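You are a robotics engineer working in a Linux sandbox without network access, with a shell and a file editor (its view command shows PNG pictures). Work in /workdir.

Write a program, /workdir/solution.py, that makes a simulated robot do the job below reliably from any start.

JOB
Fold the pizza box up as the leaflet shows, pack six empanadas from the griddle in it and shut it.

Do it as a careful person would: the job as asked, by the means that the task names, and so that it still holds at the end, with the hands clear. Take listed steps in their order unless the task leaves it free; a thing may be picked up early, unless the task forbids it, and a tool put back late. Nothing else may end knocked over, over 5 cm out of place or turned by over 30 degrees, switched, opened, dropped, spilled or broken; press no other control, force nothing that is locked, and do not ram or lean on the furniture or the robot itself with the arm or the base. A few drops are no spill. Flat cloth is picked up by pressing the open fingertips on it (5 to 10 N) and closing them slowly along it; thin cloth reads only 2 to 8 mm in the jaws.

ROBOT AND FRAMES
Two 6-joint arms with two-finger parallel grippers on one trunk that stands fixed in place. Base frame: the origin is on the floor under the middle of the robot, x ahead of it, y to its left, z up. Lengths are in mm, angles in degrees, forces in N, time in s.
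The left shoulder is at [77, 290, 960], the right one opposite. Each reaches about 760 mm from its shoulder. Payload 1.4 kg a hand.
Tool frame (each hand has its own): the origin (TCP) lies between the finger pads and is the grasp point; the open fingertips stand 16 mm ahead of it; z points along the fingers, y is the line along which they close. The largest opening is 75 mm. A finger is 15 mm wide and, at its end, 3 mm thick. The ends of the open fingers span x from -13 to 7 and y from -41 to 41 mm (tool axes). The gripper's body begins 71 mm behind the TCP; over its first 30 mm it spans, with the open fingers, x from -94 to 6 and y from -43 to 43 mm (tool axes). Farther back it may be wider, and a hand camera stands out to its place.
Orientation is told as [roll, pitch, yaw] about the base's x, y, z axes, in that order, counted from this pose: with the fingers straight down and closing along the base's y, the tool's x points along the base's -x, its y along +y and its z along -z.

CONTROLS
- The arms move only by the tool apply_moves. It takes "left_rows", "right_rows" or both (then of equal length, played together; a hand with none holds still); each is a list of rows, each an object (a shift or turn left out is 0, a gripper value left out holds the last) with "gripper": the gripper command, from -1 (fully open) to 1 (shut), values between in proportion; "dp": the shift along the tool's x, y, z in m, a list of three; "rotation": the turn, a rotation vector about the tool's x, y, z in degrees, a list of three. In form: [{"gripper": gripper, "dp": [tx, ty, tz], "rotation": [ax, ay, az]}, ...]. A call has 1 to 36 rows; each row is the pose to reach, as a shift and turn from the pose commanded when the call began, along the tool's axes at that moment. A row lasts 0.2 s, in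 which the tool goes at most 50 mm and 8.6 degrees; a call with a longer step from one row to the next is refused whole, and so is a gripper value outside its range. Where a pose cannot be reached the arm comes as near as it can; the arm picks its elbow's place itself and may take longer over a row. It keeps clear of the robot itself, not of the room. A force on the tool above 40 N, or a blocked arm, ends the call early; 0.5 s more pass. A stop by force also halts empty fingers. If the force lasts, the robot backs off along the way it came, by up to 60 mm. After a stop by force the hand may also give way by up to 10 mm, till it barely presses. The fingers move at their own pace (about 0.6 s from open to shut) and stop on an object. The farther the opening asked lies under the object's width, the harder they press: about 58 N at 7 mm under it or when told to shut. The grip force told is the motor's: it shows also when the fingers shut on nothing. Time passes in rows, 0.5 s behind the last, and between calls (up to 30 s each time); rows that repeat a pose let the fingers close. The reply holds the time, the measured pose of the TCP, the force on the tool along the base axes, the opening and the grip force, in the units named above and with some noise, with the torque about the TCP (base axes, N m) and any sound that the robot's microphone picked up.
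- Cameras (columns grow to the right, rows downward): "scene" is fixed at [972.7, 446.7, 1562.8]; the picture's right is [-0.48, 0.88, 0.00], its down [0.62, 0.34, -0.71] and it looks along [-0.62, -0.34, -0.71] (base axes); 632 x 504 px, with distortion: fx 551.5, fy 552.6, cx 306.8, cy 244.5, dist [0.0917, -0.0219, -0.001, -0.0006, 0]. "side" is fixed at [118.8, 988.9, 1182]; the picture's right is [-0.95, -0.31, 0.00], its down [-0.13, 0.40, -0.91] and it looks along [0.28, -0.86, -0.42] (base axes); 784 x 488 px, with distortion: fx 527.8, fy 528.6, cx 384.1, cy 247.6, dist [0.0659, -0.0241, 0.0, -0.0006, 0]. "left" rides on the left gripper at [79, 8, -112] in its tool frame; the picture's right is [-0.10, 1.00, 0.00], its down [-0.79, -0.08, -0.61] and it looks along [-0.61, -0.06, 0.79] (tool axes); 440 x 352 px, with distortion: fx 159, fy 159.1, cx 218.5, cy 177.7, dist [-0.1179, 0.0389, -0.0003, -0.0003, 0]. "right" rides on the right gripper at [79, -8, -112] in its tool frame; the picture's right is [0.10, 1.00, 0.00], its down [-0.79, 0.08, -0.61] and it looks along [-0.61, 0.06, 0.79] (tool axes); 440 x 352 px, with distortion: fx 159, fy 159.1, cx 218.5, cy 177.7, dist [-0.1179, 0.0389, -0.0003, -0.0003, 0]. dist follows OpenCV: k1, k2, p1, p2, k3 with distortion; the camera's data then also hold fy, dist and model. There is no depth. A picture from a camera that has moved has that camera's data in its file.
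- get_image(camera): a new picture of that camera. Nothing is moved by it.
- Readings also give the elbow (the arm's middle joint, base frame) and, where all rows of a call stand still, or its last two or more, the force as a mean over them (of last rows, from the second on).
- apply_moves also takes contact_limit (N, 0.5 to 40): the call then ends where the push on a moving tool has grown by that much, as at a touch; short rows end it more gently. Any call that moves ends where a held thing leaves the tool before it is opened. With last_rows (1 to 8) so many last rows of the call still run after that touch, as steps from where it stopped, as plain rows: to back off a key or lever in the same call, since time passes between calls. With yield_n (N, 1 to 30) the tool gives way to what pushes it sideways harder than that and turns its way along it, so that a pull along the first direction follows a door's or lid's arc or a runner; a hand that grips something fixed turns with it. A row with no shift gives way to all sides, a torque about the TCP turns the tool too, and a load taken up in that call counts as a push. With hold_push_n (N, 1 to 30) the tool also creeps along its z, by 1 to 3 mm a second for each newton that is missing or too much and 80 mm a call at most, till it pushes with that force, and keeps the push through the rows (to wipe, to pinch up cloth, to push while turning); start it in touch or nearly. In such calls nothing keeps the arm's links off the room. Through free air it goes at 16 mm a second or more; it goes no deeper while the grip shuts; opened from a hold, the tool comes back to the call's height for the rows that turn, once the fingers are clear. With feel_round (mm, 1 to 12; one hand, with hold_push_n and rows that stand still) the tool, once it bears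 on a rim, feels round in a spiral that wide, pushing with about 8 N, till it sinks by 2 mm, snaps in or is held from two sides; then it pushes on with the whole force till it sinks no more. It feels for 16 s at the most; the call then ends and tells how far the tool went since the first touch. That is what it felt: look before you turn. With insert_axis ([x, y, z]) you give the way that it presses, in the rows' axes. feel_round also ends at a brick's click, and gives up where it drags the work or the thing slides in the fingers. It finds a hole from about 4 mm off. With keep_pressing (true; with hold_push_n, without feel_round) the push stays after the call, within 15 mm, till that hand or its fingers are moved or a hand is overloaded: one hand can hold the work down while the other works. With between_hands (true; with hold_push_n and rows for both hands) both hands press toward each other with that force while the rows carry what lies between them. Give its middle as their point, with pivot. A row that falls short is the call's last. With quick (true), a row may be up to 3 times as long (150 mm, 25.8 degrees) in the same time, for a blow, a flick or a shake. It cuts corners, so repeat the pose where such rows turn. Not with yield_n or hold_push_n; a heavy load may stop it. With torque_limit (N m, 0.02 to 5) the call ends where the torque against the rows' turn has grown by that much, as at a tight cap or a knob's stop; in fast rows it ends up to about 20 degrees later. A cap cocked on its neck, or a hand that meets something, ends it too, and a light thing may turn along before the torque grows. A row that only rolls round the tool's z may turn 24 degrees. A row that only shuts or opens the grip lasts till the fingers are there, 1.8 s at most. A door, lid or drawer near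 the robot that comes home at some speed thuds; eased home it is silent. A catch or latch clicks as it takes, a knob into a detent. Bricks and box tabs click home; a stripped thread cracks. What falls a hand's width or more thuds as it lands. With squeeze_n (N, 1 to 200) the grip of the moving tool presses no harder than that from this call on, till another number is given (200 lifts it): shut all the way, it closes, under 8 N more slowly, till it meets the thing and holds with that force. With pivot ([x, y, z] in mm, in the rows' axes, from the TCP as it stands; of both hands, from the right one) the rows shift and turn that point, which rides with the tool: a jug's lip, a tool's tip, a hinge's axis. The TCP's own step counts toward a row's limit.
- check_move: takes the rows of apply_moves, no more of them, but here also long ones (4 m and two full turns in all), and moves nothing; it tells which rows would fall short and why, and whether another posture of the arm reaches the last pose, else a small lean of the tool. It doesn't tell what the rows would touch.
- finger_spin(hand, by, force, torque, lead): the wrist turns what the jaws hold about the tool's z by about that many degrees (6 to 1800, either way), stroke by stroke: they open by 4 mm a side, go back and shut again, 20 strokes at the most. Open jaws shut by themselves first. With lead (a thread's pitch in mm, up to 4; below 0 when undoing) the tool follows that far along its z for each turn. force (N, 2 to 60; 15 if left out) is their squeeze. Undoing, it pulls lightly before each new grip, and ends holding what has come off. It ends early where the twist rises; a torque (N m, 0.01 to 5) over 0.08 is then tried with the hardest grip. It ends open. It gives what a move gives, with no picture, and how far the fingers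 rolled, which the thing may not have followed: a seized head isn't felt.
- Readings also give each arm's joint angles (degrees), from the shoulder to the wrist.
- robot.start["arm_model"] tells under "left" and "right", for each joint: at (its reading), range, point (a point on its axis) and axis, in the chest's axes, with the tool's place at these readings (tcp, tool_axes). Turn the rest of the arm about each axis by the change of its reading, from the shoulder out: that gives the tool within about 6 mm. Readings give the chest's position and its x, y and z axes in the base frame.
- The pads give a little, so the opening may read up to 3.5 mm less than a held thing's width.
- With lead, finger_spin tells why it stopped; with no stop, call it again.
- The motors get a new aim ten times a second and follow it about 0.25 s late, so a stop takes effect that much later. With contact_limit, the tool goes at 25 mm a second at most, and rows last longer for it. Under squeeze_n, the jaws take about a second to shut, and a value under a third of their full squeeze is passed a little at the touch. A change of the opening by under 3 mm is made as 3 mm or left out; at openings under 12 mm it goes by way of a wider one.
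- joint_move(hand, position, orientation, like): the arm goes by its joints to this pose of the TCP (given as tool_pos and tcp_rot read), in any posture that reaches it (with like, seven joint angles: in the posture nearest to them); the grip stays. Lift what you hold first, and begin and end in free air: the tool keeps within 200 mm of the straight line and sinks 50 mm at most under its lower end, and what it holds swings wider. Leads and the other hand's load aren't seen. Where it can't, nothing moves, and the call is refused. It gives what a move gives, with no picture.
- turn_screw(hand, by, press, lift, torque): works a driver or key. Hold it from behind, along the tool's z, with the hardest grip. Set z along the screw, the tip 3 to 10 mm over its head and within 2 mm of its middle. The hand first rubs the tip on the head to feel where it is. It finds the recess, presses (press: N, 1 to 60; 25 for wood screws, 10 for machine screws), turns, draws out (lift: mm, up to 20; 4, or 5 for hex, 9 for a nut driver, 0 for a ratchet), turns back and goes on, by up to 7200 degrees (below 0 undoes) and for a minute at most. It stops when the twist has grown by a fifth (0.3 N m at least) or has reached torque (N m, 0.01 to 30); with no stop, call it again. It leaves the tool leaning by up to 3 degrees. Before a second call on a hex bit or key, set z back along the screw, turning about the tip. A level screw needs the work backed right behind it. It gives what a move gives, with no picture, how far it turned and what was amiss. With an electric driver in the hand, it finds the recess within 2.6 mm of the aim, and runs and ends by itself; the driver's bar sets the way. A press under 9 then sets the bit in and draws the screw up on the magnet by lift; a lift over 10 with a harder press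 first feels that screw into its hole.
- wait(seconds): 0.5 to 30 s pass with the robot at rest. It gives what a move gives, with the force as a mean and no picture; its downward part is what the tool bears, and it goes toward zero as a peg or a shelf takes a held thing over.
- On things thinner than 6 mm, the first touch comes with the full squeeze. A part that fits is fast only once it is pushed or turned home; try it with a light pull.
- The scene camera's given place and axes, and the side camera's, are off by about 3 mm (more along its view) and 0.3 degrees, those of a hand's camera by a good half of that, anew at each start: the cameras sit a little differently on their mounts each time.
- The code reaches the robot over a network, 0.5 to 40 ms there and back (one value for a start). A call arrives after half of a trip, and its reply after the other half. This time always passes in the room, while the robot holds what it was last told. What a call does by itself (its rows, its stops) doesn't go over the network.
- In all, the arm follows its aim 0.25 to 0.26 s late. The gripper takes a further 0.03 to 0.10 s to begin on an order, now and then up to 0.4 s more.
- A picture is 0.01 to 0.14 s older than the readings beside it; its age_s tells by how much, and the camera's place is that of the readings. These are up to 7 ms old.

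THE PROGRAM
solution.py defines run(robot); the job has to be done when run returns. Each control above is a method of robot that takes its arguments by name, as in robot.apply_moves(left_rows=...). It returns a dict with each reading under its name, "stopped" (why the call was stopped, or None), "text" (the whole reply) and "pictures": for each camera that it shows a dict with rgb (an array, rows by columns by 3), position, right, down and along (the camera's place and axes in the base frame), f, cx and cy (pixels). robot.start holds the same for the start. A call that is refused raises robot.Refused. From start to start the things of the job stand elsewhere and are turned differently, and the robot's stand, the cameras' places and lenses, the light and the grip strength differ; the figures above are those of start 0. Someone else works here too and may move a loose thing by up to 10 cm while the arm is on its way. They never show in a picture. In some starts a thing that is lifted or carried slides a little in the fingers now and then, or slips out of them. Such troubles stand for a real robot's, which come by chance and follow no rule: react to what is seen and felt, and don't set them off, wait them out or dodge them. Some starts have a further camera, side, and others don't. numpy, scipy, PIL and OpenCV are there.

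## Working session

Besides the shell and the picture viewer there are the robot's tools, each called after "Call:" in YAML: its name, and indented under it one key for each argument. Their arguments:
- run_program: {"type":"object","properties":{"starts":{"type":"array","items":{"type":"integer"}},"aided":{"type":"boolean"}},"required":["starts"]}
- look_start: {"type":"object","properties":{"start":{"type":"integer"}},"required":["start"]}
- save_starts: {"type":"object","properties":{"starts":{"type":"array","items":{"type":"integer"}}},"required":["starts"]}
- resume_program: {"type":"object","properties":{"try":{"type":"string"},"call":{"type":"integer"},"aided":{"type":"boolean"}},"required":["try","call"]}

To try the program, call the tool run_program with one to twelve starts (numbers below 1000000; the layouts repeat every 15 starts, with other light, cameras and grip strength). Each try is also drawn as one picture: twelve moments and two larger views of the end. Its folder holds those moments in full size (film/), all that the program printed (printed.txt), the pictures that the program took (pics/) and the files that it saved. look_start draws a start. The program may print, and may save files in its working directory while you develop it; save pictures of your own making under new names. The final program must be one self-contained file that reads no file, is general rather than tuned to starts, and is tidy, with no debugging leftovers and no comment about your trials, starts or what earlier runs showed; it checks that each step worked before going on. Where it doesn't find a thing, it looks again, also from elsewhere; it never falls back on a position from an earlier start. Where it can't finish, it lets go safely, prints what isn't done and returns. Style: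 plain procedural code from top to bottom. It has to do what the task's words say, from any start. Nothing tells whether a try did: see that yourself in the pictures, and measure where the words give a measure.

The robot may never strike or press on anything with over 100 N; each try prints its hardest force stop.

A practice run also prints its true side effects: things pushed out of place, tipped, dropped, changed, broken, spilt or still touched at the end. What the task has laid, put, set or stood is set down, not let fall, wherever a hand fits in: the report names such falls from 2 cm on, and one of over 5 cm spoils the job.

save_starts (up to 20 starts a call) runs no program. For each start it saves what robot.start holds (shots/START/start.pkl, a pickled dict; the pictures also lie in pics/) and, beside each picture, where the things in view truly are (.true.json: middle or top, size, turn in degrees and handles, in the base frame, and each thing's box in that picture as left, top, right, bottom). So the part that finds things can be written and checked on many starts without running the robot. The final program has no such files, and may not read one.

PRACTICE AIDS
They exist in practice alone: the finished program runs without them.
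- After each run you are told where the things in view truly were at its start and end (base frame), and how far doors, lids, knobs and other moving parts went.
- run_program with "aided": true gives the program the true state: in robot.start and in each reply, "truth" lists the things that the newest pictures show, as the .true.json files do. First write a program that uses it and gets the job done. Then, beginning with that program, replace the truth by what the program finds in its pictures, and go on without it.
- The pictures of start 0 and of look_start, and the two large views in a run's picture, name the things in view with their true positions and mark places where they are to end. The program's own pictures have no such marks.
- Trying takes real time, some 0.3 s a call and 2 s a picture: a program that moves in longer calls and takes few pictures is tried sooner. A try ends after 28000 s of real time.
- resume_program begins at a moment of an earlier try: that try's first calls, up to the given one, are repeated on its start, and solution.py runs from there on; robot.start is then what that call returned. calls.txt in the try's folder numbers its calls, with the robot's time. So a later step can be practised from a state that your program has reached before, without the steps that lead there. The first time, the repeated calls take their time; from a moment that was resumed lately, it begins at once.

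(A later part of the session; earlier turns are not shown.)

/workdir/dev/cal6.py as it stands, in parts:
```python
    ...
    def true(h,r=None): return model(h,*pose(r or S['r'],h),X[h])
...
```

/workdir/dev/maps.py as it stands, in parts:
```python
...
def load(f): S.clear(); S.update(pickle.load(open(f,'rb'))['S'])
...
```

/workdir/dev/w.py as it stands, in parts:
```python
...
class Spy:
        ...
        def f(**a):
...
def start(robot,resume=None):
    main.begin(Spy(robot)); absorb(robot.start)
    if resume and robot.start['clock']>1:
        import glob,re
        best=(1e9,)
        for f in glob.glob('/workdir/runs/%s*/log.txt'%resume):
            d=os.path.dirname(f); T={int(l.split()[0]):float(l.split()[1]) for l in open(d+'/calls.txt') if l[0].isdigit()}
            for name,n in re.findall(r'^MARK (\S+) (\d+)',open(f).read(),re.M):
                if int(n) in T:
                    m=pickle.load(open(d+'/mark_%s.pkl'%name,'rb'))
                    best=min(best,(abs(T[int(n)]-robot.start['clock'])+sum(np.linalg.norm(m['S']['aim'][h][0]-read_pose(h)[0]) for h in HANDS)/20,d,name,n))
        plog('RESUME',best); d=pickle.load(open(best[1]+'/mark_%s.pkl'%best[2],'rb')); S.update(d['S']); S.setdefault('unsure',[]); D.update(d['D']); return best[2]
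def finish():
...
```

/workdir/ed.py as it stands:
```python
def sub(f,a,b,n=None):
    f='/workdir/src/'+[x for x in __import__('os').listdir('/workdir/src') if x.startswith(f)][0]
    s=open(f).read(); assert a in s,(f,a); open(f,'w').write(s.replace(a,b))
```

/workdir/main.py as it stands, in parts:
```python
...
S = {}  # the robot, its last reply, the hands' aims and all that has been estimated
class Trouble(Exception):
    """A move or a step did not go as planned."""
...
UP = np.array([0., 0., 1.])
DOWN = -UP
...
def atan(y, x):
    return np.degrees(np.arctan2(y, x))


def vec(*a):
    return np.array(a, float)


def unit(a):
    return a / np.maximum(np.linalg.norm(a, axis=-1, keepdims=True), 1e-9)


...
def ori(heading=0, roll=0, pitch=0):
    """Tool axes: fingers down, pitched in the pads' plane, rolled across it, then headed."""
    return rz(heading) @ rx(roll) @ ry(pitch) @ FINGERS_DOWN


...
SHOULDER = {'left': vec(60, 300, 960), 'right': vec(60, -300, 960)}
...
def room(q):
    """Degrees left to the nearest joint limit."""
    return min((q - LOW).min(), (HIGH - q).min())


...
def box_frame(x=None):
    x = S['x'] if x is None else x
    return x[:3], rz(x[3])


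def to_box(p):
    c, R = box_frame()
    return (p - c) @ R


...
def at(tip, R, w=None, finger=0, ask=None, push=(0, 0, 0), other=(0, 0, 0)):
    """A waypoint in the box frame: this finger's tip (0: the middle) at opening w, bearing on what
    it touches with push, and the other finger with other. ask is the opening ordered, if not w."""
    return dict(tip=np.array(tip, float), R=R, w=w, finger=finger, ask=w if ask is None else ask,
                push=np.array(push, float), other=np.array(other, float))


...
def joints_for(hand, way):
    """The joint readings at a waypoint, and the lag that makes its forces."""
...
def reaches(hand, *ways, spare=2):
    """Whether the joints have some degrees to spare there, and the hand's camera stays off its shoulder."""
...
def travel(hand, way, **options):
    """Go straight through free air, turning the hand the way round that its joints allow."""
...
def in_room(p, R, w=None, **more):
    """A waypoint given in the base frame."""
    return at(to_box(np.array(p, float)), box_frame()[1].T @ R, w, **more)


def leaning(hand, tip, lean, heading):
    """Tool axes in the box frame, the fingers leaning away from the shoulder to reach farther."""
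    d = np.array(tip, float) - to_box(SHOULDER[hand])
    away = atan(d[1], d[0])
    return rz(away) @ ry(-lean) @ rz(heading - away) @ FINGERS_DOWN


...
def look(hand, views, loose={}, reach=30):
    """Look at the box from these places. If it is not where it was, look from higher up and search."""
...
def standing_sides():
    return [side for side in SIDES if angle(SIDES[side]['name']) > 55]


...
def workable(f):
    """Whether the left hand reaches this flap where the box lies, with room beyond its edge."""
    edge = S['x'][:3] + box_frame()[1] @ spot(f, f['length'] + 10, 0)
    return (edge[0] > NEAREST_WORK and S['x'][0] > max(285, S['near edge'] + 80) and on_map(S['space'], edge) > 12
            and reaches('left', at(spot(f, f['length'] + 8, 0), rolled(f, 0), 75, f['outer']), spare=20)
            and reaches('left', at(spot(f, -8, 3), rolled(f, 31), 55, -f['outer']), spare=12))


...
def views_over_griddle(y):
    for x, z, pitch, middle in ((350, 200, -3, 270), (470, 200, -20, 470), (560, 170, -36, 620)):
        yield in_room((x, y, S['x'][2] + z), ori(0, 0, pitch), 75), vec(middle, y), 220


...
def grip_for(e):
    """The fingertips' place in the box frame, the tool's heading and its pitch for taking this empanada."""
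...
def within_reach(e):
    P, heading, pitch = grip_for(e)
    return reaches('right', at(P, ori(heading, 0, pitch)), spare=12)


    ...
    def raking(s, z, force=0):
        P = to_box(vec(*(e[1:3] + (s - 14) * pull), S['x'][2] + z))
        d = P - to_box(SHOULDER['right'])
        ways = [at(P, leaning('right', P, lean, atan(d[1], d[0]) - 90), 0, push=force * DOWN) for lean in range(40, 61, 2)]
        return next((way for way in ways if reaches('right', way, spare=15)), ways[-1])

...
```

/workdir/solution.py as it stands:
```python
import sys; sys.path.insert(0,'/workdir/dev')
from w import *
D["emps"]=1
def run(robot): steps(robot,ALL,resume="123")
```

```bash
cd /workdir; for s in 4 34 49; do echo "### $s"; awk '/MARK fold_lid_flaps/{f=1} f' runs/123_start$s/log.txt | grep -E '^(==|!!|MARK)|e=' | sed 's/^\([0-9]* [a-z_\/]*\):[0-9]* .* e=/\1 e=/' | cut -c1-170 | uniq | head -60; done
```

```text
### 4
MARK fold_lid_flaps 578
== bring_to [384.  58.   5.] 
== pack_one [-45. -48.] 62.0 
598 pack_one/close_gently e=((560,-120,70),(596,-24,65),(628,-148,65),(632,72,75),(668,-52,75),(704,44,65))
600 pack_one/carry_to e=((556,-120,70),(596,-24,65),(628,-148,65),(632,72,75),(668,-52,75),(704,44,65))
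.601 carry_to/travel:1542 r[-45,-69,72][-46,-29,71] F[0,-1,1] w41/4 e=((596,-24,65),(628,-148,65),(632,72,75),(668,-52,75),(704,44,65))
== pack_one [-45.   2.] 62.0 
!! pack_one out of reach of the right arm
== back_off 
== pack_one [-45.   2.] 62.0 
!! pack_one out of reach of the right arm
== back_off 
== pack_one [-45.   2.] 62.0 
!! pack_one out of reach of the right arm
== back_off 
== pack_one [-45.   2.] 62.0 
!! pack_one out of reach of the right arm
== back_off 
== pack_one [-45.   2.] 62.0 
!! pack_one out of reach of the right arm
== back_off 
== pack_one [-45.   2.] 62.0 
!! pack_one out of reach of the right arm
== back_off 
== pack_one [-45.   2.] 62.0 
!! pack_one out of reach of the right arm
== back_off 
== pack_one [-45.   2.] 62.0 
!! pack_one out of reach of the right arm
== back_off 
== pack_one [-45.   2.] 62.0 
!! pack_one out of reach of the right arm
== back_off 
== pack_one [-45.   2.] 62.0 
!! pack_one out of reach of the right arm
== back_off 
== pack_one [-45.   2.] 62.0 
!! pack_one out of reach of the right arm
== back_off 
== draw_nearer 
763 pack/draw_nearer e=((596,-24,65),(624,-144,65),(632,72,75),(668,-52,75),(704,44,65))
764 pack/draw_nearer e=((548,-116,65),(596,-24,65),(632,72,75),(668,-52,75),(704,44,65))
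== pack_one [-45.   2.] 
783 pack_one/close_gently e=((544,-116,65),(596,-24,65),(632,72,75),(668,-52,75),(704,44,65))
.786 carry_to/travel:1542 r[-44,-21,71][-44,20,71] F[3,6,2] w41/4 e=((596,-24,65),(632,72,75),(668,-52,75),(704,44,65))
== draw_nearer 
795 pack/draw_nearer e=((548,-96,45),(580,-28,70),(668,-52,75),(704,44,65))
== pack_one [-45.  52.] 
812 pack_one/close_gently e=((548,-96,45),(580,-28,70),(672,-52,75),(708,44,65))
814 pack_one/close_gently e=((544,-92,45),(584,-24,75),(672,-52,75),(708,44,65))
816 pack_one/close_gently e=((544,-88,45),(584,-24,75),(672,-52,75),(708,44,65))
817 pack_one/close_gently e=((548,-92,45),(584,-28,75),(672,-52,75),(708,44,65))
822 pack_one/carry_to e=((544,-92,45),(584,-28,75),(672,-52,75),(708,44,65))
.823 carry_to/travel:1542 r[-43,32,75][-43,73,75] F[2,4,1] w40/5 e=((584,-28,75),(672,-52,75),(708,44,65))
== draw_nearer 
832 pack/draw_nearer e=((560,-112,75),(580,-24,65),(708,44,65))
== pack_one [ 45. -48.] 
849 pack_one/close_gently e=((552,-108,75),(584,-24,65),(712,44,70))
853 pack_one/carry_to e=((548,-108,75),(584,-24,65),(712,44,70))
.854 carry_to/travel:1542 r[45,-70,70][45,-29,70] F[-1,0,1] w41/4 e=((584,-24,65),(712,44,70))
### 34
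MARK fold_lid_flaps 465
== bring_to [384.  66.   5.] 
== pack_one [-45. -48.] 62.0 
.480 look_closely/travel:1447 r[184,-220,46][128,-195,45] F[0,1,-1] w62/0 e=((584,-112,70),(596,-24,65),(628,-148,65),(632,72,75),(668,-52,75),(708,44,65))
== pack_one [-45. -48.] 52.0 
500 pack_one/close_gently e=((588,-112,70),(596,-24,65),(628,-148,65),(636,72,75),(668,-52,75),(708,44,65))
502 pack_one/carry_to e=((584,-112,70),(596,-24,65),(628,-148,65),(636,72,75),(668,-52,75),(708,44,65))
.503 carry_to/travel:1542 r[-43,-70,71][-44,-30,70] F[-2,-1,1] w40/5 e=((596,-24,65),(628,-148,65),(636,72,75),(668,-52,75),(708,44,65))
== pack_one [-45.   2.] 62.0 
!! pack_one out of reach of the right arm
== back_off 
== draw_nearer 
525 pack/draw_nearer e=((596,-24,65),(624,-144,65),(636,72,75),(668,-52,75),(708,44,65))
526 pack/draw_nearer e=((552,-116,65),(596,-24,65),(632,72,75),(668,-52,75),(708,44,65))
== pack_one [-45.   2.] 
547 pack_one/carry_to e=((548,-116,65),(596,-24,65),(632,72,75),(668,-52,75),(708,44,65))
.548 carry_to/travel:1542 r[-44,-19,73][-44,22,73] F[-1,0,1] w40/5 e=((596,-24,65),(632,72,75),(668,-52,75),(708,44,65))
== pack_one [-45.  52.] 62.0 
!! pack_one out of reach of the right arm
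== back_off 
== draw_nearer 
570 pack/draw_nearer e=((596,-24,65),(636,72,75),(668,-52,75),(708,44,65))
571 pack/draw_nearer e=((552,-92,40),(584,-24,70),(668,-52,75),(708,44,65))
== back_off 
== bring_to [384.  66.   5.] 
== shove [384.  66.   5.] 
== pack_one [-45.  52.] 
610 pack_one/close_gently e=((548,-88,45),(584,-24,70),(668,-52,75),(708,44,65))
612 pack_one/close_gently e=((544,-84,40),(584,-24,70),(672,-52,75),(708,44,65))
.615 carry_to/travel:1542 r[-44,32,76][-44,73,76] F[3,4,0] w41/3 e=((584,-24,70),(672,-52,75),(708,44,65))
== pack_one [ 45. -48.] 
630 pack_one/close_gently e=((588,-24,70),(672,-52,75),(708,44,65))
632 pack_one/carry_to e=((572,-32,70),(672,-52,75),(708,44,65))
.633 carry_to/travel:1542 r[46,-70,69][46,-29,69] F[-4,-3,1] w41/4 box=(383,71,742,4,1) e=((672,-52,75),(708,44,65))
== draw_nearer 
642 pack/draw_nearer e=((552,-92,75),(708,44,65))
== pack_one [45.  2.] 
659 pack_one/close_gently e=((552,-92,75),(712,44,65))
661 pack_one/close_gently e=((552,-92,80),(712,44,65))
663 pack_one/carry_to e=((548,-92,80),(712,44,65))
.664 carry_to/travel:1542 r[44,-19,68][44,21,67] F[-3,-3,1] w41/4 e=((712,44,65),) BW=-2
== draw_nearer 
!! draw_nearer out of reach of the right arm
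== back_off 
== draw_nearer 
!! draw_nearer out of reach of the right arm
== back_off 
== bring_to [384.  66.   5.] 
== draw_nearer 
!! draw_nearer out of reach of the right arm
== back_off 
== bring_to [384.  66.   5.] 
== draw_nearer 
!! draw_nearer out of reach of the right arm
== back_off 
!!!! out of reach of the right arm
### 49
MARK fold_lid_flaps 644
== bring_to [387.  50.   5.] 
== shove [387.  50.   5.] 
== pack_one [-45. -48.] 62.0 
673 pack_one/carry_to e=((552,-120,70),(596,-24,65),(628,-148,65),(632,72,75),(668,-52,75),(704,44,65))
.674 carry_to/travel:1542 r[-44,-69,71][-44,-29,71] F[-2,-2,1] w40/5 e=((596,-24,65),(628,-148,65),(632,72,75),(668,-52,75),(704,44,65))
== pack_one [-45.   2.] 62.0 
!! pack_one out of reach of the right arm
== back_off 
== draw_nearer 
696 pack/draw_nearer e=((596,-24,65),(624,-148,65),(632,72,75),(668,-52,75),(704,44,65))
697 pack/draw_nearer e=((552,-120,65),(596,-24,65),(632,72,75),(668,-52,75),(704,44,65))
== pack_one [-45.   2.] 
716 pack_one/close_gently e=((552,-120,70),(596,-24,65),(632,72,75),(668,-52,75),(704,44,65))
718 pack_one/carry_to e=((544,-120,70),(596,-24,65),(632,72,75),(668,-52,75),(704,44,65))
.719 carry_to/travel:1542 r[-44,-19,72][-44,22,72] F[-4,-4,0] w41/4 e=((596,-24,65),(632,72,75),(668,-52,75),(704,44,65))
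== draw_nearer 
728 pack/draw_nearer e=((548,-96,25),(588,-44,80),(668,-52,75),(704,44,65))
== pack_one [-45.  52.] 
747 pack_one/close_gently e=((552,-100,25),(588,-44,80),(668,-52,75),(704,44,65))
749 pack_one/carry_to e=((544,-100,25),(588,-44,80),(668,-52,75),(704,44,65))
.750 carry_to/travel:1542 r[-45,31,73][-46,72,73] F[10,16,3] w41/4 e=((588,-44,80),(668,-52,75),(704,44,65))
== draw_nearer 
759 pack/draw_nearer e=((548,-112,75),(668,-52,75),(704,44,65))
== pack_one [ 45. -48.] 
780 pack_one/carry_to e=((544,-112,75),(668,-52,75),(704,44,65))
.781 carry_to/travel:1542 r[46,-70,71][45,-30,71] F[-2,-1,1] w41/4 e=((668,-52,75),(704,44,65))
== draw_nearer 
790 pack/draw_nearer e=((548,-108,75),(704,44,65))
== pack_one [45.  2.] 
811 pack_one/carry_to e=((544,-108,75),(704,44,65))
.812 carry_to/travel:1542 r[45,-18,70][45,22,70] F[-7,-7,0] w40/4 e=((704,44,65),)
== draw_nearer 
!! draw_nearer out of reach of the right arm
== back_off 
== draw_nearer 
!! draw_nearer out of reach of the right arm
== back_off 
== bring_to [387.  50.   5.] 
== draw_nearer 
874 pack/draw_nearer e=((660,24,65),)
== back_off 
== bring_to [387.  50.   5.] 
== draw_nearer 
899 pack/draw_nearer e=((664,24,65),)
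900 pack/draw_nearer e=((620,8,65),)
== back_off 
== bring_to [387.  50.   5.] 
== draw_nearer 
928 pack/draw_nearer e=((580,-12,65),)
!!!! out of reach of the right arm
```

```bash
cd /workdir; cat dev/dry_more.py; cat dev/top.py | head -30; ls shots; ls runs/123_start4/ runs/123_start4/film
```

```text
EM=[vec(.7,x,y,5) for x in(242,345,447) for y in(-224,-301)]; INB=[]
def fake_e(views,least=0):
    views=list(views)
    for v,c,r in views: travel('right',v)
    if len(views)==1 and views[0][2]<50: return [vec(.7,*views[0][1],5)]
    return list(INB) if len(views)==1 else list(EM)
main.empanadas_from=fake_e
def done(e,slot,w):
    EM[:]=[x for x in EM if x is not e]; INB.append(vec(.7,*(S['x'][:3]+box_frame()[1]@vec(*slot,0))[:2],S['x'][3])); print(e,slot,w,grip_for(e)[1:])
after('pack_one',done)
main.snap=lambda n: None
def flat():
    travel('left', at((20, 300, 250), ori(0, 0, -5), 75)); return True
main.lid_lies_flat=flat
after('tuck',lambda: seta('lid',92))
def shut():
    for v in main.FRONT_VIEWS: travel('right',v)
    return True
main.lid_is_shut=shut

def lc(e,view):
    travel('right',view); return e
main.look_closely=lc
after('swing_lid',lambda: seta('lid',58))

if sys.argv[1].startswith('121'):
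    import places; places.remap(sys.argv[1])
import sys,pickle; sys.path[:0]=['/workdir','/workdir/dev']
import main,cv2,numpy as np
from main import *
def top(s):
    st=pickle.load(open('/workdir/shots/%d/start.pkl'%s,'rb'))
    class R: start=st
    begin(R)
    xs,ys=np.arange(950,-100,-1.5),np.arange(800,-600,-1.5)
    grid=np.stack(np.meshgrid(xs,ys,indexing='ij'),-1); out=[]
    for name in('scene','side'):
        if name not in st['pictures']: continue
        sh=shot_of(name,st['pictures'][name]); rgb,shown=from_above(sh,'rgb',0,grid)
        im=np.ascontiguousarray((rgb*shown[...,None]).astype(np.uint8)[...,::-1])
        px=lambda x,y:(int((800-y)/1.5),int((950-x)/1.5))
        for x in range(0,901,100): cv2.line(im,px(x,800),px(x,-600),(255,255,0),1); cv2.putText(im,str(x),px(x,795),0,.45,(0,255,255),1)
        for y in range(-500,701,100): cv2.line(im,px(950,y),px(-100,y),(255,255,0),1); cv2.putText(im,str(y),px(-90,y),0,.45,(0,255,255),1)
        for y in(300,-300): cv2.circle(im,px(60,y),int(528/1.5),(0,255,0),1)
        cv2.rectangle(im,px(155,440),px(-100,-440),(0,0,255),1); out.append(im)
    return out
if __name__=='__main__': cv2.imwrite('/workdir/dev/out/a.png',np.vstack(top(int(sys.argv[1]))))
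0
1
10
11
12
13
14
2
3
4
5
6
7
8
9
runs/123_start4/:
calls.txt
film
film.png
log.txt
mark_find_blank.pkl
mark_fold_ears.pkl
mark_fold_front.pkl
mark_fold_lid_flaps.pkl
mark_fold_sides.pkl
mark_survey.pkl
mark_to_work_place.pkl
pics
printed.txt
shots.pkl
solution.py
state.pkl

runs/123_start4/film:
00_0s.png
01_76s.png
02_154s.png
03_256s.png
04_508s.png
05_771s.png
06_1059s.png
07_1447s.png
08_1980s.png
09_2288s.png
10_2675s.png
11_3040s.png
```

```bash
cd /workdir; python3 dev/top.py 4; python3 - <<'E'
import cv2
a=cv2.imread('/workdir/dev/out/a.png'); print(a.shape); cv2.imwrite('/workdir/dev/out/a.png',a[:700])
E
awk '/MARK survey/{f=1} /MARK fold_lid_flaps/{f=0} f' runs/123_start34/log.txt | grep -E '^(==|!!|MARK)|e=' | sed 's/^\([0-9]* [a-z_\/]*\):[0-9]* .* e=/\1 e=/' | cut -c1-150 | uniq | head -70
```

```text
(1400, 934, 3)
MARK survey 27
== crack 0 right side 
== raise_flap [345. 143.  10.] 0 0 right side 
== raise_flap [345. 143.  10.] 48 7 right side 
== bring_to [411. 247.  44.] 
== shove [411. 247.  44.] 
77 bring_to/shove e=((552,-116,75),(588,-20,70),(624,80,75),(628,-144,65),(660,-44,75),(696,52,70)) RS=80
== shove [411. 247.  44.] 
== crack 0 left side 
== raise_flap [411. 247.  44.] 0 0 left side 
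113 fold_flap/raise_flap e=((552,-116,75),(588,-20,65),(624,80,75),(628,-144,65),(664,-44,75),(696,52,70)) LS=88
114 fold_flap/raise_flap e=((556,-116,75),(592,-20,65),(624,80,75),(628,-144,65),(664,-48,75),(700,52,70)) LS=90 BW=-1 FW=1
== raise_flap [411. 247.  44.] 48 7 left side 
124 fold_flap/raise_flap e=((556,-116,75),(592,-20,65),(628,-144,65),(628,76,75),(664,-48,75),(700,48,65)) LS=136 LBE=-1 LFE=-1
MARK fold_sides 131
== bring_to [378. 103.   8.] 
== shove [378. 103.   8.] 
134 bring_to/shove e=((556,-120,70),(596,-24,65),(628,-148,65),(632,72,75),(668,-52,75),(708,44,65)) RS=80
MARK to_work_place 159
== fold_ear left 1 1 168 89 
== hold right 0 -140 28 45 20 
== sweep_ear left 1 1 168 
== fold_ear left -1 1 158 89 
== hold right 0 -140 28 45 20 
== sweep_ear left -1 1 158 
== bring_to [369. 175.  22.] 
== shove [369. 175.  22.] 
== fold_ear left 1 -1 148 84 
== hold right -66 -188 25 90 14 
== sweep_ear left 1 -1 148 
== fold_ear right -1 -1 148 84 
== hold left 10 55 12 0 20 75 
== sweep_ear right -1 -1 148 
MARK fold_ears 220
== fold_front 
== bring_to [369. 175.  22.] 
== crease_front 
== hold right -10 -127 36 50 16 
== nudge_left_side 
== grip_side 
== raise_front 
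== roll_front 
== pinch_front 
== seat_tabs 
MARK fold_front 295
== bring_to [378.  59.   6.] 
== shove [378.  59.   6.] 
== crack 0 right lid wing 
== raise_flap [378.  59.   6.] 0 0 right lid wing 
== raise_flap [378.  59.   6.] 55 7 right lid wing 
== squeeze 165 right lid wing 
!! squeeze stopped in row 17 (left hand): the arm was blocked (hand on something outside); the commanded pose i
== back_off 
== squeeze 165 right lid wing 
== bring_to [411.  51.   4.] 
== shove [411.  51.   4.] 
== crack 0 left lid wing 
== raise_flap [411.  51.   4.] 0 0 left lid wing 
== raise_flap [411.  51.   4.] 55 7 left lid wing 
== squeeze 165 left lid wing 
== crack 0 lid flap 
== raise_flap [381.  83.   4.] 0 0 lid flap 
== raise_flap [384.  83.   4.] 13 7 lid flap 
```

View /workdir/dev/out/a.png

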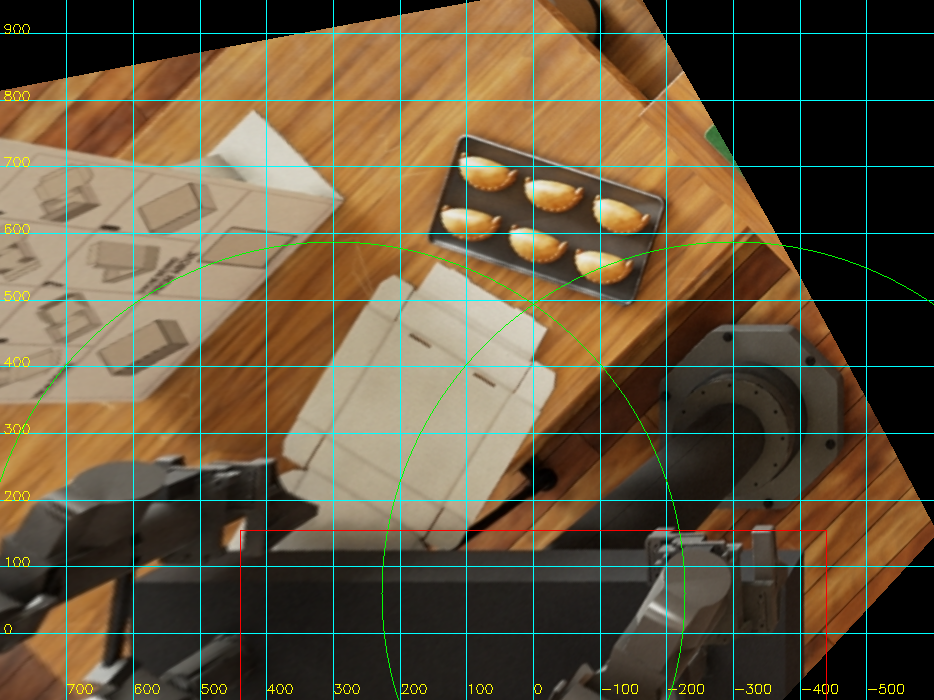

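```bash
cd /workdir; awk '/MARK fold_lid_flaps/{f=1} f' runs/123_start4/log.txt | grep -E '^(==|!!|MARK)|e=' | sed 's/^\(\.\?[0-9]* [a-z_\/]*\):[0-9]* .* e=/\1 e=/' | cut -c1-170 | uniq | tail -n +61 | head -70; grep -n 'draw_nearer' runs/123_start49/log.txt | cut -c1-260 | tail -22
```

```text
== draw_nearer 
!! draw_nearer out of reach of the right arm
== back_off 
== draw_nearer 
!! draw_nearer out of reach of the right arm
== back_off 
== draw_nearer 
893 pack/draw_nearer e=((584,-24,65),(636,-28,65))
== draw_nearer 
905 pack/draw_nearer e=((584,-24,65),(632,-28,70))
906 pack/draw_nearer e=((524,-40,65),(536,-112,70))
== pack_one [45.  2.] 
927 pack_one/carry_to e=((524,-40,65),(536,-116,70))
.928 carry_to/travel e=((524,-40,65),)
== back_off 
== bring_to [384.  58.   5.] 
== pack_one [45. 52.] 
== back_off 
== bring_to [384.  58.   5.] 
== shove [384.  58.   5.] 
== back_off 
== bring_to [384.  58.   5.] 
== pack_one [45. 52.] 
!!!! not all six empanadas are in the box
1095:== draw_nearer 
1096:.788 draw_nearer/travel:1510 r[292,-127,113] F[-11,-2,-2] w0/39 
1097:789 pack/draw_nearer:1511 r[293,-127,32] F[11,2,-4] w0/39 
1098:790 pack/draw_nearer:1512 r[169,-175,105] F[0,0,2] w0/38 e=((548,-108,75),(704,44,65))
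1125:== draw_nearer 
1126:.819 draw_nearer/travel:1510 r[335,-30,115] F[-91,-29,-3] w0/40 LID=2
1127:!! draw_nearer out of reach of the right arm
1141:== draw_nearer 
1142:.834 draw_nearer/travel:1510 r[334,-29,113] F[-85,-28,-3] w0/42 
1143:!! draw_nearer out of reach of the right arm
1181:== draw_nearer 
1182:.872 draw_nearer/travel:1510 r[334,-31,111] F[-35,-12,-1] w0/42 
1183:873 pack/draw_nearer:1511 r[335,-31,33] F[-83,-27,9] w0/43 
1184:874 pack/draw_nearer:1512 r[287,-51,106] F[2,1,1] w0/43 e=((660,24,65),)
1209:== draw_nearer 
1210:.898 draw_nearer/travel:1510 r[284,-52,113] F[13,4,0] w0/42 
1211:899 pack/draw_nearer:1511 r[286,-52,34] F[13,5,-5] w0/42 e=((664,24,65),)
1212:900 pack/draw_nearer:1512 r[238,-70,104] F[-10,-3,1] w0/43 e=((620,8,65),)
1238:== draw_nearer 
1239:.926 draw_nearer/travel:1510 r[243,-62,114] F[2,1,-1] w0/38 
1240:927 pack/draw_nearer:1511 r[246,-60,34] F[5,2,-4] w0/39 
1241:928 pack/draw_nearer:1512 r[197,-81,104] F[0,0,2] w0/38 e=((580,-12,65),)
```

```bash
cd /workdir; awk '/^927 /{f=1} f' runs/123_start4/log.txt | grep -v 'take_aim\|back_off:' | cut -c1-200 | uniq | head -70; ls runs/123_start4/pics | tail -12
```

```text
927 pack_one/carry_to:1541 r[157,-195,71][120,-178,72] F[11,2,2] w41/4 e=((524,-40,65),(536,-116,70))
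.928 carry_to/travel:1542 r[46,-19,79][46,22,79] F[0,0,-2] w41/4 e=((524,-40,65),)
929 pack_one/carry_to:1543 r[48,-16,16][47,24,16] F[-2,-2,-3] w41/4 
930 pack_one/carry_to:1544 r[48,-22,106][48,29,107] F[-9,-9,-2] w52/0 
.931 look/travel:783 r[-12,-49,169][-18,25,169] F[8,9,5] w74/0 
.  fit right 932 211/300 [384.5  68.8 742.4   4.3]
.  fit right 932 212/300 [384.7  69.3 742.4   4.3]
>> look t1574/2062 box 385,69,4 err [-0.  3.  0.] WT 84(90) LF 53(57) 
.933 empanadas_from/travel:1457 r[-12,-49,169][-18,25,170] F[9,10,5] w74/0 
.935 empanadas_from/travel:1457 r[-49,-218,202][-43,-144,203] F[-7,-3,-5] w74/0 
.937 empanadas_from/travel:1457 r[65,-227,202][71,-153,203] F[5,2,1] w74/0 
.939 empanadas_from/travel:1457 r[158,-234,177][163,-159,178] F[-5,-1,-5] w74/0 
.941 look/travel:783 r[-12,-48,174][-19,26,174] F[12,13,6] w74/0 
.  fit right 942 231/307 [385.1  68.7 742.4   4.3]
.  fit right 942 228/307 [385.   69.  742.4   4.3]
>> look t1587/2080 box 385,69,4 err [-0.  3.  0.] WT 84(90) LF 53(57) 
.943 empanadas_from/travel:1457 r[-11,-47,175][-18,27,176] F[3,3,0] w74/0 
.945 empanadas_from/travel:1457 r[-64,-390,197][-58,-316,197] F[4,-1,4] w74/0 LID=1
.947 empanadas_from/travel:1457 r[53,-398,199][58,-324,200] F[7,-1,4] w74/0 
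.949 empanadas_from/travel:1457 r[146,-408,171][152,-334,172] F[-1,1,-1] w74/0 
.951 look/travel:783 r[-10,-49,174][-17,25,175] F[10,13,5] w74/0 
.  fit right 952 230/305 [386.3  67.9 742.4   4.1]
.  fit right 952 232/305 [386.2  68.1 742.4   4.1]
>> look t1602/2099 box 386,68,4 err [1. 2. 0.] WT 84(90) LF 53(57) 
.953 empanadas_from/travel:1457 r[-11,-48,174][-18,26,175] F[1,2,-1] w74/0 
.955 empanadas_from/travel:1457 r[-47,-211,202][-41,-137,203] F[-13,-5,-8] w74/0 
.957 empanadas_from/travel:1457 r[63,-222,203][68,-147,204] F[16,7,6] w74/0 
.959 empanadas_from/travel:1457 r[157,-224,176][163,-150,177] F[-3,-1,-3] w74/0 
.961 look/travel:783 r[-6,-48,177][-13,26,177] F[-23,-19,-15] w74/0 
.  fit right 962 214/281 [386.   68.6 742.4   4.2]
.  fit right 962 207/281 [385.6  68.3 742.4   4.1]
>> look t1616/2117 box 386,68,4 err [1. 2. 0.] WT 83(90) LF 53(57) 
.963 empanadas_from/travel:1457 r[-6,-48,176][-13,27,177] F[-25,-22,-16] w74/0 
.965 empanadas_from/travel:1457 r[-62,-392,199][-57,-318,199] F[-1,0,0] w74/0 
.967 empanadas_from/travel:1457 r[51,-400,199][56,-326,200] F[10,0,4] w74/0 
.969 empanadas_from/travel:1457 r[144,-406,172][149,-332,173] F[-4,1,-3] w74/0 
.971 look/travel:783 r[-14,-50,176][-21,24,177] F[23,25,11] w74/0 
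.  fit right 972 233/316 [386.5  67.7 742.4   4.1]
.  fit right 972 233/316 [386.3  67.9 742.4   4.1]
>> look t1630/2137 box 386,68,4 err [1. 2. 0.] WT 83(90) LF 53(57) 
.973 empanadas_from/travel:1457 r[-13,-49,176][-20,25,177] F[15,17,7] w74/0 
.975 empanadas_from/travel:1457 r[-48,-209,202][-43,-135,202] F[-11,-6,-7] w74/0 
.977 empanadas_from/travel:1457 r[68,-217,202][73,-143,203] F[-15,-6,-9] w74/0 
.979 empanadas_from/travel:1457 r[158,-225,176][163,-150,177] F[-7,-3,-5] w74/0 
.981 look/travel:783 r[-12,-48,176][-18,26,177] F[5,6,1] w74/0 
.  fit right 982 221/294 [385.5  67.4 742.4   4.1]
.  fit right 982 221/294 [385.7  67.8 742.4   4.1]
>> look t1644/2157 box 386,68,4 err [1. 2. 0.] WT 83(90) LF 53(57) 
.983 empanadas_from/travel:1457 r[-11,-47,176][-18,27,177] F[2,2,-1] w74/0 
.985 empanadas_from/travel:1457 r[-61,-394,197][-55,-319,197] F[-9,3,-2] w74/0 
.987 empanadas_from/travel:1457 r[55,-400,200][60,-326,201] F[-6,1,-3] w74/0 
.989 empanadas_from/travel:1457 r[147,-407,172][152,-333,172] F[-6,1,-3] w74/0 
.991 look/travel:783 r[-12,-49,173][-19,26,174] F[21,23,11] w74/0 
.  fit right 992 234/305 [385.7  67.5 742.4   4.1]
.  fit right 992 228/305 [386.   68.  742.4   4.1]
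>> look t1658/2177 box 386,68,4 err [1. 2. 0.] WT 83(90) LF 54(57) 
.993 empanadas_from/travel:1457 r[-11,-48,173][-18,27,175] F[15,17,8] w74/0 
.995 empanadas_from/travel:1457 r[-49,-212,201][-43,-137,201] F[-1,1,0] w74/0 
.997 empanadas_from/travel:1457 r[67,-222,205][73,-148,205] F[-8,-1,-6] w74/0 
.999 empanadas_from/travel:1457 r[159,-224,174][164,-150,175] F[-11,-4,-5] w74/0 
== back_off 
.1005 travel_if_free/travel:675 l[-91,352,229][-86,426,229] F[-1,1,0] w75/0 
.1006 travel_if_free/travel:675 r[-154,-545,228][-149,-470,228] F[1,-5,4] w74/0 
.1007 travel_if_free/travel:675 l[-91,352,229][-86,426,229] F[-2,0,0] w75/0 
.1008 travel_if_free/travel:675 r[-154,-545,228][-149,-471,228] F[1,-5,4] w74/0 
== bring_to [384.  58.   5.] 
.1009 park/travel:697 l[-91,352,229][-86,426,229] F[-2,0,0] w75/0 
.1010 look/travel:783 r[-11,-48,171][-18,27,171] F[13,15,8] w74/0 
.  fit right 1011 211/296 [385.1  68.  742.5   4.2]
.  fit right 1011 218/295 [385.3  68.4 742.4   4.2]
979_right.json
979_right.png
982_right.json
982_right.png
984_right.json
984_right.png
995_right.json
995_right.png
997_right.json
997_right.png
999_right.json
999_right.png
```

```bash
cd /workdir; ls runs/123_start4/pics | tr '\n' ' ' | tail -c 900; python3 - <<'E'
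import cv2,numpy as np
d='/workdir/runs/123_start4/pics/'
im=[cv2.imread(d+'%d_right.png'%n) for n in (995,997,999,982)]
cv2.imwrite('/workdir/dev/out/a.png',np.vstack([np.hstack(im[:2]),np.hstack(im[2:])]))
E
```

```text
 901_right.json 901_right.png 903_right.json 903_right.png 906_right.json 906_right.png 908_right.json 908_right.png 920_right.json 920_right.png 922_right.json 922_right.png 929_right.json 929_right.png 931_right.json 931_right.png 933_right.json 933_right.png 935_right.json 935_right.png 937_right.json 937_right.png 944_right.json 944_right.png 946_right.json 946_right.png 948_right.json 948_right.png 950_right.json 950_right.png 952_right.json 952_right.png 957_right.json 957_right.png 959_right.json 959_right.png 961_right.json 961_right.png 963_right.json 963_right.png 965_right.json 965_right.png 971_right.json 971_right.png 973_right.json 973_right.png 975_right.json 975_right.png 977_right.json 977_right.png 979_right.json 979_right.png 982_right.json 982_right.png 984_right.json 984_right.png 995_right.json 995_right.png 997_right.json 997_right.png 999_right.json 999_right.png 
```

View /workdir/dev/out/a.png

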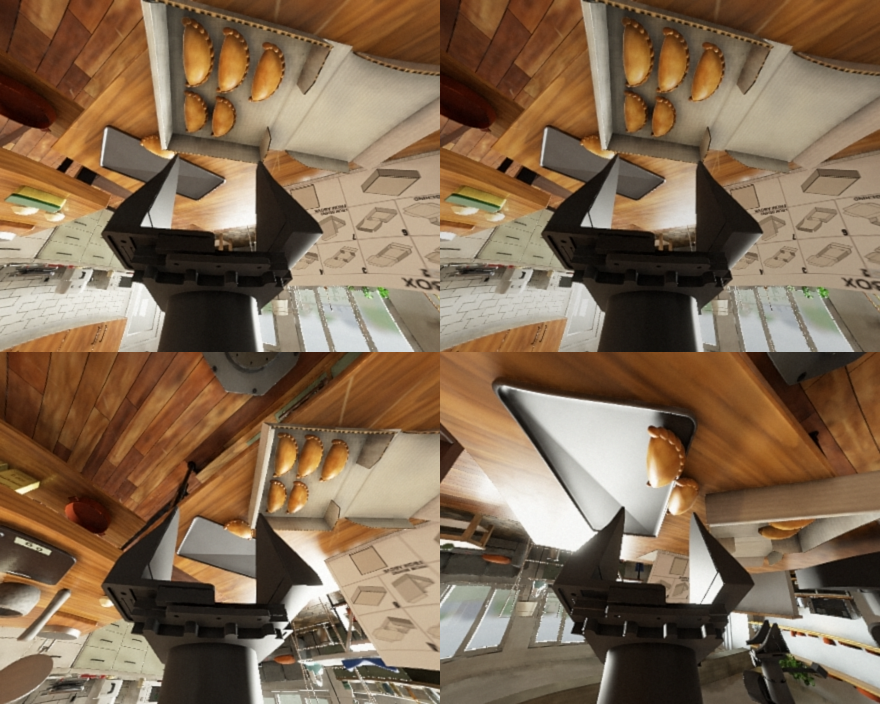

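```bash
cd /workdir; cp -r src dev/src_123; cat > /tmp/e1.py <<'E'
from ed import sub
sub('e_',"np.arange(-104, 65, 8)","np.arange(-160, 65, 8)")
sub('e_',"""        if (abs(S['x'][[0, 1, 3]] - goal) <= (slack if standing_sides() else (20, 40, 180))).all():
""","""        allowed = np.array(slack if standing_sides() else (20, 40, 180)) * max(1, attempt / 3)
        if (abs(S['x'][[0, 1, 3]] - goal) <= allowed).all():
""")
sub('e_',"""def look_at_flap(f):""","""def likely_folds(name, most):
    return {name: (0, most if name in S['worked'] else 10)}


def look_at_flap(f):""")
sub('e_',"{f['name']: (0, 110)}, 45)","likely_folds(f['name'], 110), 45)")
sub('e_',"""            return
        try:
            if not workable(f)""","""            return
        S['worked'].add(f['name'])
        try:
            if not workable(f)""")
sub('f_',"look(hand, views, {name: (0, 120)}, 14)","look(hand, views, likely_folds(name, 120), 14)")
sub('f_',"""            return
        try:
            release = release or""","""            return
        S['worked'].add(name)
        try:
            release = release or""")
sub('z_',"""clicks=0, locked=[], unsure=[],
             lag=np.zeros(6), seen""","""clicks=0,
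             worked=set(), locked=[], unsure=[], tried=[], lag=np.zeros(6), seen""")
sub('h_',"""    for x, z, pitch, middle in ((350, 200, -3, 270), (470, 200, -20, 470), (560, 170, -36, 620)):
        yield in_room((x, y, S['x'][2] + z), ori(0, 0, pitch), 75), vec(middle, y), 220
""","""    for x, z, pitch, middle in ((350, 200, -3, 270), (470, 200, -20, 470), (560, 170, -36, 620)):
        views = [in_room((x - nearer, y, S['x'][2] + z), ori(0, 0, pitch), 75) for nearer in range(0, 201, 20)]
        yield next((view for view in views if reaches('right', view, spare=-4)), views[-1]), vec(middle, y), 220
""")
sub('h_',"""    return reaches('right', at(P, ori(heading, 0, pitch)), spare=12)
""","""    R = ori(heading, 0, pitch)
    return reaches('right', at(P, R), spare=12) and reaches('right', at(P + 100 * UP, R), spare=-4)
""")
sub('h_',"""        P = to_box(vec(*(e[1:3] + (s - 14) * pull), S['x'][2] + z))
        d = P - to_box(SHOULDER['right'])
        ways = [at(P, leaning('right', P, lean, atan(d[1], d[0]) - 90), 0, push=force * DOWN) for lean in range(40, 61, 2)]
        return next((way for way in ways if reaches('right', way, spare=15)), ways[-1])
""","""        P = to_box(vec(*(e[1:3] + (s - 14) * pull), S['x'][2] + z))
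        away = unit((P - to_box(SHOULDER['right'])) * (1, 1, 0))
        for effort in range(40, 141, 2):  # lean more and more, and then stay short
            R = leaning('right', P, min(62, effort), atan(away[1], away[0]) - 90)
            way = at(P - max(0, effort - 62) * away, R, 0, push=force * DOWN)
            if reaches('right', way, spare=12):
                return way
        raise Trouble('an empanada is out of reach')
""")
sub('h_',"""    way = np.linspace(0, min(130, np.linalg.norm(goal - e[1:3])), 6)
    travel('right', raking(0, 110), squeeze_n=200)""","""    path = np.linspace(0, min(130, np.linalg.norm(goal - e[1:3])), 6)
    travel('right', raking(0, 100), squeeze_n=200)""")
sub('h_',"for s in way], raking(way[-1] - 5, 45), raking(way[-1], 110), step=10)","for s in path], raking(path[-1] - 5, 45), raking(path[-1], 100), step=10)")
sub('h_',"lying, tried, tidied, y = [], [], 0, -200","lying, tried, tidied, y = [], S['tried'], 0, -200")
E
PYTHONPATH=/workdir python3 /tmp/e1.py && ./build && sed -i "s/S.setdefault('unsure',\[\]); D.update/S.setdefault('unsure',[]); D.update/" dev/w.py; python3 dev/places.py 2>&1 | cut -c1-200
```

```text
 0 360,207, 4  15 | 411,223, 2  10 | 384,207, 2  29 | 384,207, 2  29 | 384, 75, 4  27 | 414, 75, 0  19 | 384, 75, 4  41 | 387, 58, 3  25
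                  | 402,207, 2  12 |                |                | 381, 75, 4  26 |                |                |               
 1 384,207, 4! 95 | 422,207, 0  98 | 393,207, 6  99 | 393,207, 6  99 | 384, 75, 4! 99 | 422, 75, 0  99 | 384, 75, 4! 99 | 387, 58, 3  99
 2 384,207, 4  62 | 414,207, 0  82 | 393,207, 6  90 | 393,207, 6  90 | 384, 75, 4  99 | 414, 75, 0  84 | 384, 75, 4  99 | 387, 58, 3  99
 3 384,207, 4  73 | 414,207, 0  75 | 393,207, 6  67 | 393,207, 6  67 | 384, 75, 4  47 | 414, 75, 0  50 | 384, 75, 4  47 | 387, 58, 3  30
 4 357,199, 8  10 | 366,167, 8!  7 | 375,199,12   8 | 375,199,12   8 | 384, 75, 4  14 | 411, 43, 2  10 | 384, 75, 4  29 | 387, 58, 3  34
   351,143,10   8 | 390, 63, 0   5 | 372,111, 6   3 | 369,183,22  10 | 378, 67, 6  29 | 405, 51, 2  12 | 369, 75, 6  36 | 384, 58, 9  29
 4 354,207, 8  10 | 363,175, 8!  7 | 372,207,12  10 | 372,207,12  10 | 381, 75, 4  10 | 408, 67, 4   8 | 384, 75, 4  27 | 387, 58, 3  29
   351,127, 8   8 | 396, 55, 2   7 | 372,103, 6   5 | 369,167,22  10 | 372, 67, 6  29 | 411, 51, 4  10 | 372, 83, 6  22 | 384, 66, 5  34
 4 357,207, 8  10 | 366,167, 8!  7 | 375,199,12  12 | 375,199,12  12 | 384, 75, 4  17 | 411, 51, 2   8 | 384, 75, 4  30 | 387, 58, 3  35
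   342,159,10   8 | 393, 71, 2   5 | 378,111, 8  10 | 363,175,18   8 | 384, 67, 6  27 |                |                | 384, 50, 5  32
 5 384,207, 4  25 | 414,207, 0  20 | 393,207, 6  52 | 393,207, 6  52 | 384, 75, 4  55 | 414, 75, 0  50 | 384, 75, 4  57 | 387, 58, 3  40
 6 384,207, 4  85 | 414,207, 0  87 | 393,207, 6  80 | 393,207, 6  80 | 384, 75, 4  59 | 414, 75, 0  62 | 384, 75, 4  59 | 387, 58, 3  42
 7 384,207, 4  47 | 414,207, 0  40 | 393,207, 6  45 | 393,207, 6  45 | 384, 75, 4  18 | 414, 75, 0  12 | 384, 75, 4  18 | 387, 66, 5  10
 8 366,207, 6  17 | 414,207, 0  15 | 387,207, 6  37 | 387,207, 6  37 | 384, 75, 4  30 | 414, 75, 0  27 | 384, 75, 4  57 | 387, 58, 3  55
   363,207, 4  22 |                |                |                |                |                |                |               
 9 384,207, 4  97 | 414,207, 0  99 | 393,207, 6  99 | 393,207, 6  99 | 384, 75, 4  99 | 414, 75, 0  99 | 384, 75, 4  99 | 387, 58, 3  99
10 384,207, 4  92 | 414,207, 0  99 | 393,207, 6  99 | 393,207, 6  99 | 384, 75, 4  99 | 414, 75, 0  99 | 384, 75, 4  99 | 387, 58, 3  99
11 378,207, 4  16 | 414,191, 2  10 | 393,207, 6  13 | 393,207, 6  13 | 384, 75, 4  42 | 414, 75, 0  37 | 384, 75, 4  67 | 387, 58, 3  65
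                  | 408,199, 2   8 |                |                |                |                |                |               
12 384,207, 4  48 | 414,207, 0  55 | 393,207, 6  70 | 393,207, 6  70 | 384, 75, 4  49 | 414, 75, 0  50 | 384, 75, 4  49 | 387, 58, 3  32
13 384,207, 4  99 | 414,207, 0  99 | 393,207, 6  99 | 393,207, 6  99 | 384, 75, 4  99 | 414, 75, 0  99 | 384, 75, 4  99 | 387, 58, 3  99
14 384,207, 4  90 | 414,207, 0  83 | 393,207, 6  93 | 393,207, 6  93 | 384, 75, 4  65 | 414, 75, 0  57 | 384, 75, 4  65 | 387, 58, 3  47
```

```bash
cd /workdir; sed -i "s/S.setdefault('unsure',\[\]);/S.setdefault('unsure',[]); S.setdefault('worked',set(CREASES)); S.setdefault('tried',[]);/" dev/w.py; sed -i "s/S.setdefault('unsure',\[\])$/S.setdefault('unsure',[]); S.setdefault('worked',set()); S.setdefault('tried',[])/" dry
cat > dev/reach_e.py <<'E'
import sys,glob,json,pickle; sys.path[:0]=['/workdir','/workdir/dev']
import main; from main import *
for f in sorted(glob.glob('/workdir/runs/119_*/mark_fold_lid_flaps.pkl')+glob.glob('/workdir/runs/123_*/mark_fold_lid_flaps.pkl'),key=lambda a:int(a.split('start')[1].split('/')[0])%15):
    s=int(f.split('start')[1].split('/')[0]); S.update(pickle.load(open(f,'rb'))['S'])
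    T=pickle.load(open('/workdir/shots/%d/start.pkl'%(s%15),'rb'))
    E={}
    for j in glob.glob('/workdir/shots/%d/pics/*.true.json'%(s%15)):
        t=json.load(open(j)); t=t if isinstance(t,list) else t.get('things',t)
        for a in t:
            if a['name']=='empanada': E[tuple(np.round(a['centre'][:2]))]=a['yaw']
    out=[]
    for (x,y),yaw in sorted(E.items()):
        e=vec(1,x,y,yaw); P,h,p=grip_for(e); R=ori(h,0,p)
        out.append('(%d,%d) %d/%d%s'%(x,y,*[room(joints_for('right',at(P+z*UP,R))[0]) for z in(0,100)],'' if within_reach(e) else ' FAR'))
    print(s%15,' '.join(out),[int(v['tip'][0]>-999 and (S['x'][:3]+box_frame()[1]@v['tip'])[0]) for y in(-290,-110,50) for v,_,_ in views_over_griddle(y)][2::3])
E
python3 dev/reach_e.py
```

```text
0 (352,-185) 31/40 (356,-107) 42/50 (454,-190) 52/59 (459,-112) 65/63 (557,-196) 67/60 (562,-118) 57/49 [560, 560, 540]
1 (384,-292) 33/42 (415,-364) 46/54 (479,-252) 59/64 (510,-324) 68/61 (574,-211) 60/52 (605,-283) 47/38 [560, 560, 520]
2 (242,-224) 49/27 (249,-301) 48/27 (345,-214) 26/36 (351,-292) 24/34 (447,-205) 51/58 (454,-283) 50/57 [560, 560, 520]
3 (362,-189) 35/44 (369,-112) 46/54 (464,-199) 56/64 (472,-122) 70/58 (567,-209) 61/53 (574,-132) 50/42 [560, 560, 520]
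4 (551,-117) 42/31 (583,-19) 17/-11 FAR (615,78) -11/-11 FAR (625,-141) -11/-11 FAR (657,-44) -11/-11 FAR (689,54) -11/-11 FAR [560, 560, 520]
4 (551,-117) 41/31 (583,-19) 16/-11 FAR (615,78) -11/-11 FAR (625,-141) -11/-11 FAR (657,-44) -11/-11 FAR (689,54) -11/-11 FAR [560, 560, 520]
4 (551,-117) 41/31 (583,-19) 15/-11 FAR (615,78) -11/-11 FAR (625,-141) -11/-11 FAR (657,-44) -11/-11 FAR (689,54) -11/-11 FAR [560, 560, 520]
6 (358,-203) 30/39 (359,-125) 38/47 (460,-205) 52/60 (462,-127) 63/64 (563,-207) 65/58 (565,-129) 57/49 [560, 560, 540]
7 (375,-134) 18/18 (418,-228) 28/28 (445,-101) 26/26 (461,-321) 54/51 (489,-195) 38/35 (532,-288) 40/32 [560, 560, 540]
8 (344,-145) 32/41 (346,-223) 25/34 (447,-142) 56/64 (449,-220) 49/56 (550,-139) 64/57 (552,-217) 70/60 [560, 560, 540]
9 (428,-252) 38/46 (432,-174) 46/54 (531,-257) 67/70 (535,-180) 72/68 (634,-263) 46/38 (638,-185) 37/27 [560, 560, 540]
10 (448,-228) 48/55 (453,-306) 47/55 (551,-221) 71/61 (556,-299) 71/60 (654,-215) 26/12 (659,-293) 26/13 [560, 560, 540]
12 (279,-112) 53/33 (280,-190) 48/35 (382,-110) 50/57 (383,-188) 38/46 (485,-109) 73/60 (486,-187) 64/64 [560, 560, 520]
13 (400,-210) 35/43 (402,-288) 33/41 (503,-207) 63/69 (505,-285) 60/67 (606,-205) 53/45 (608,-283) 55/48 [560, 560, 540]
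14 (428,-188) 51/58 (451,-114) 64/59 (526,-219) 72/62 (549,-144) 59/50 (624,-249) 41/32 (647,-175) 29/18 [560, 560, 540]
```

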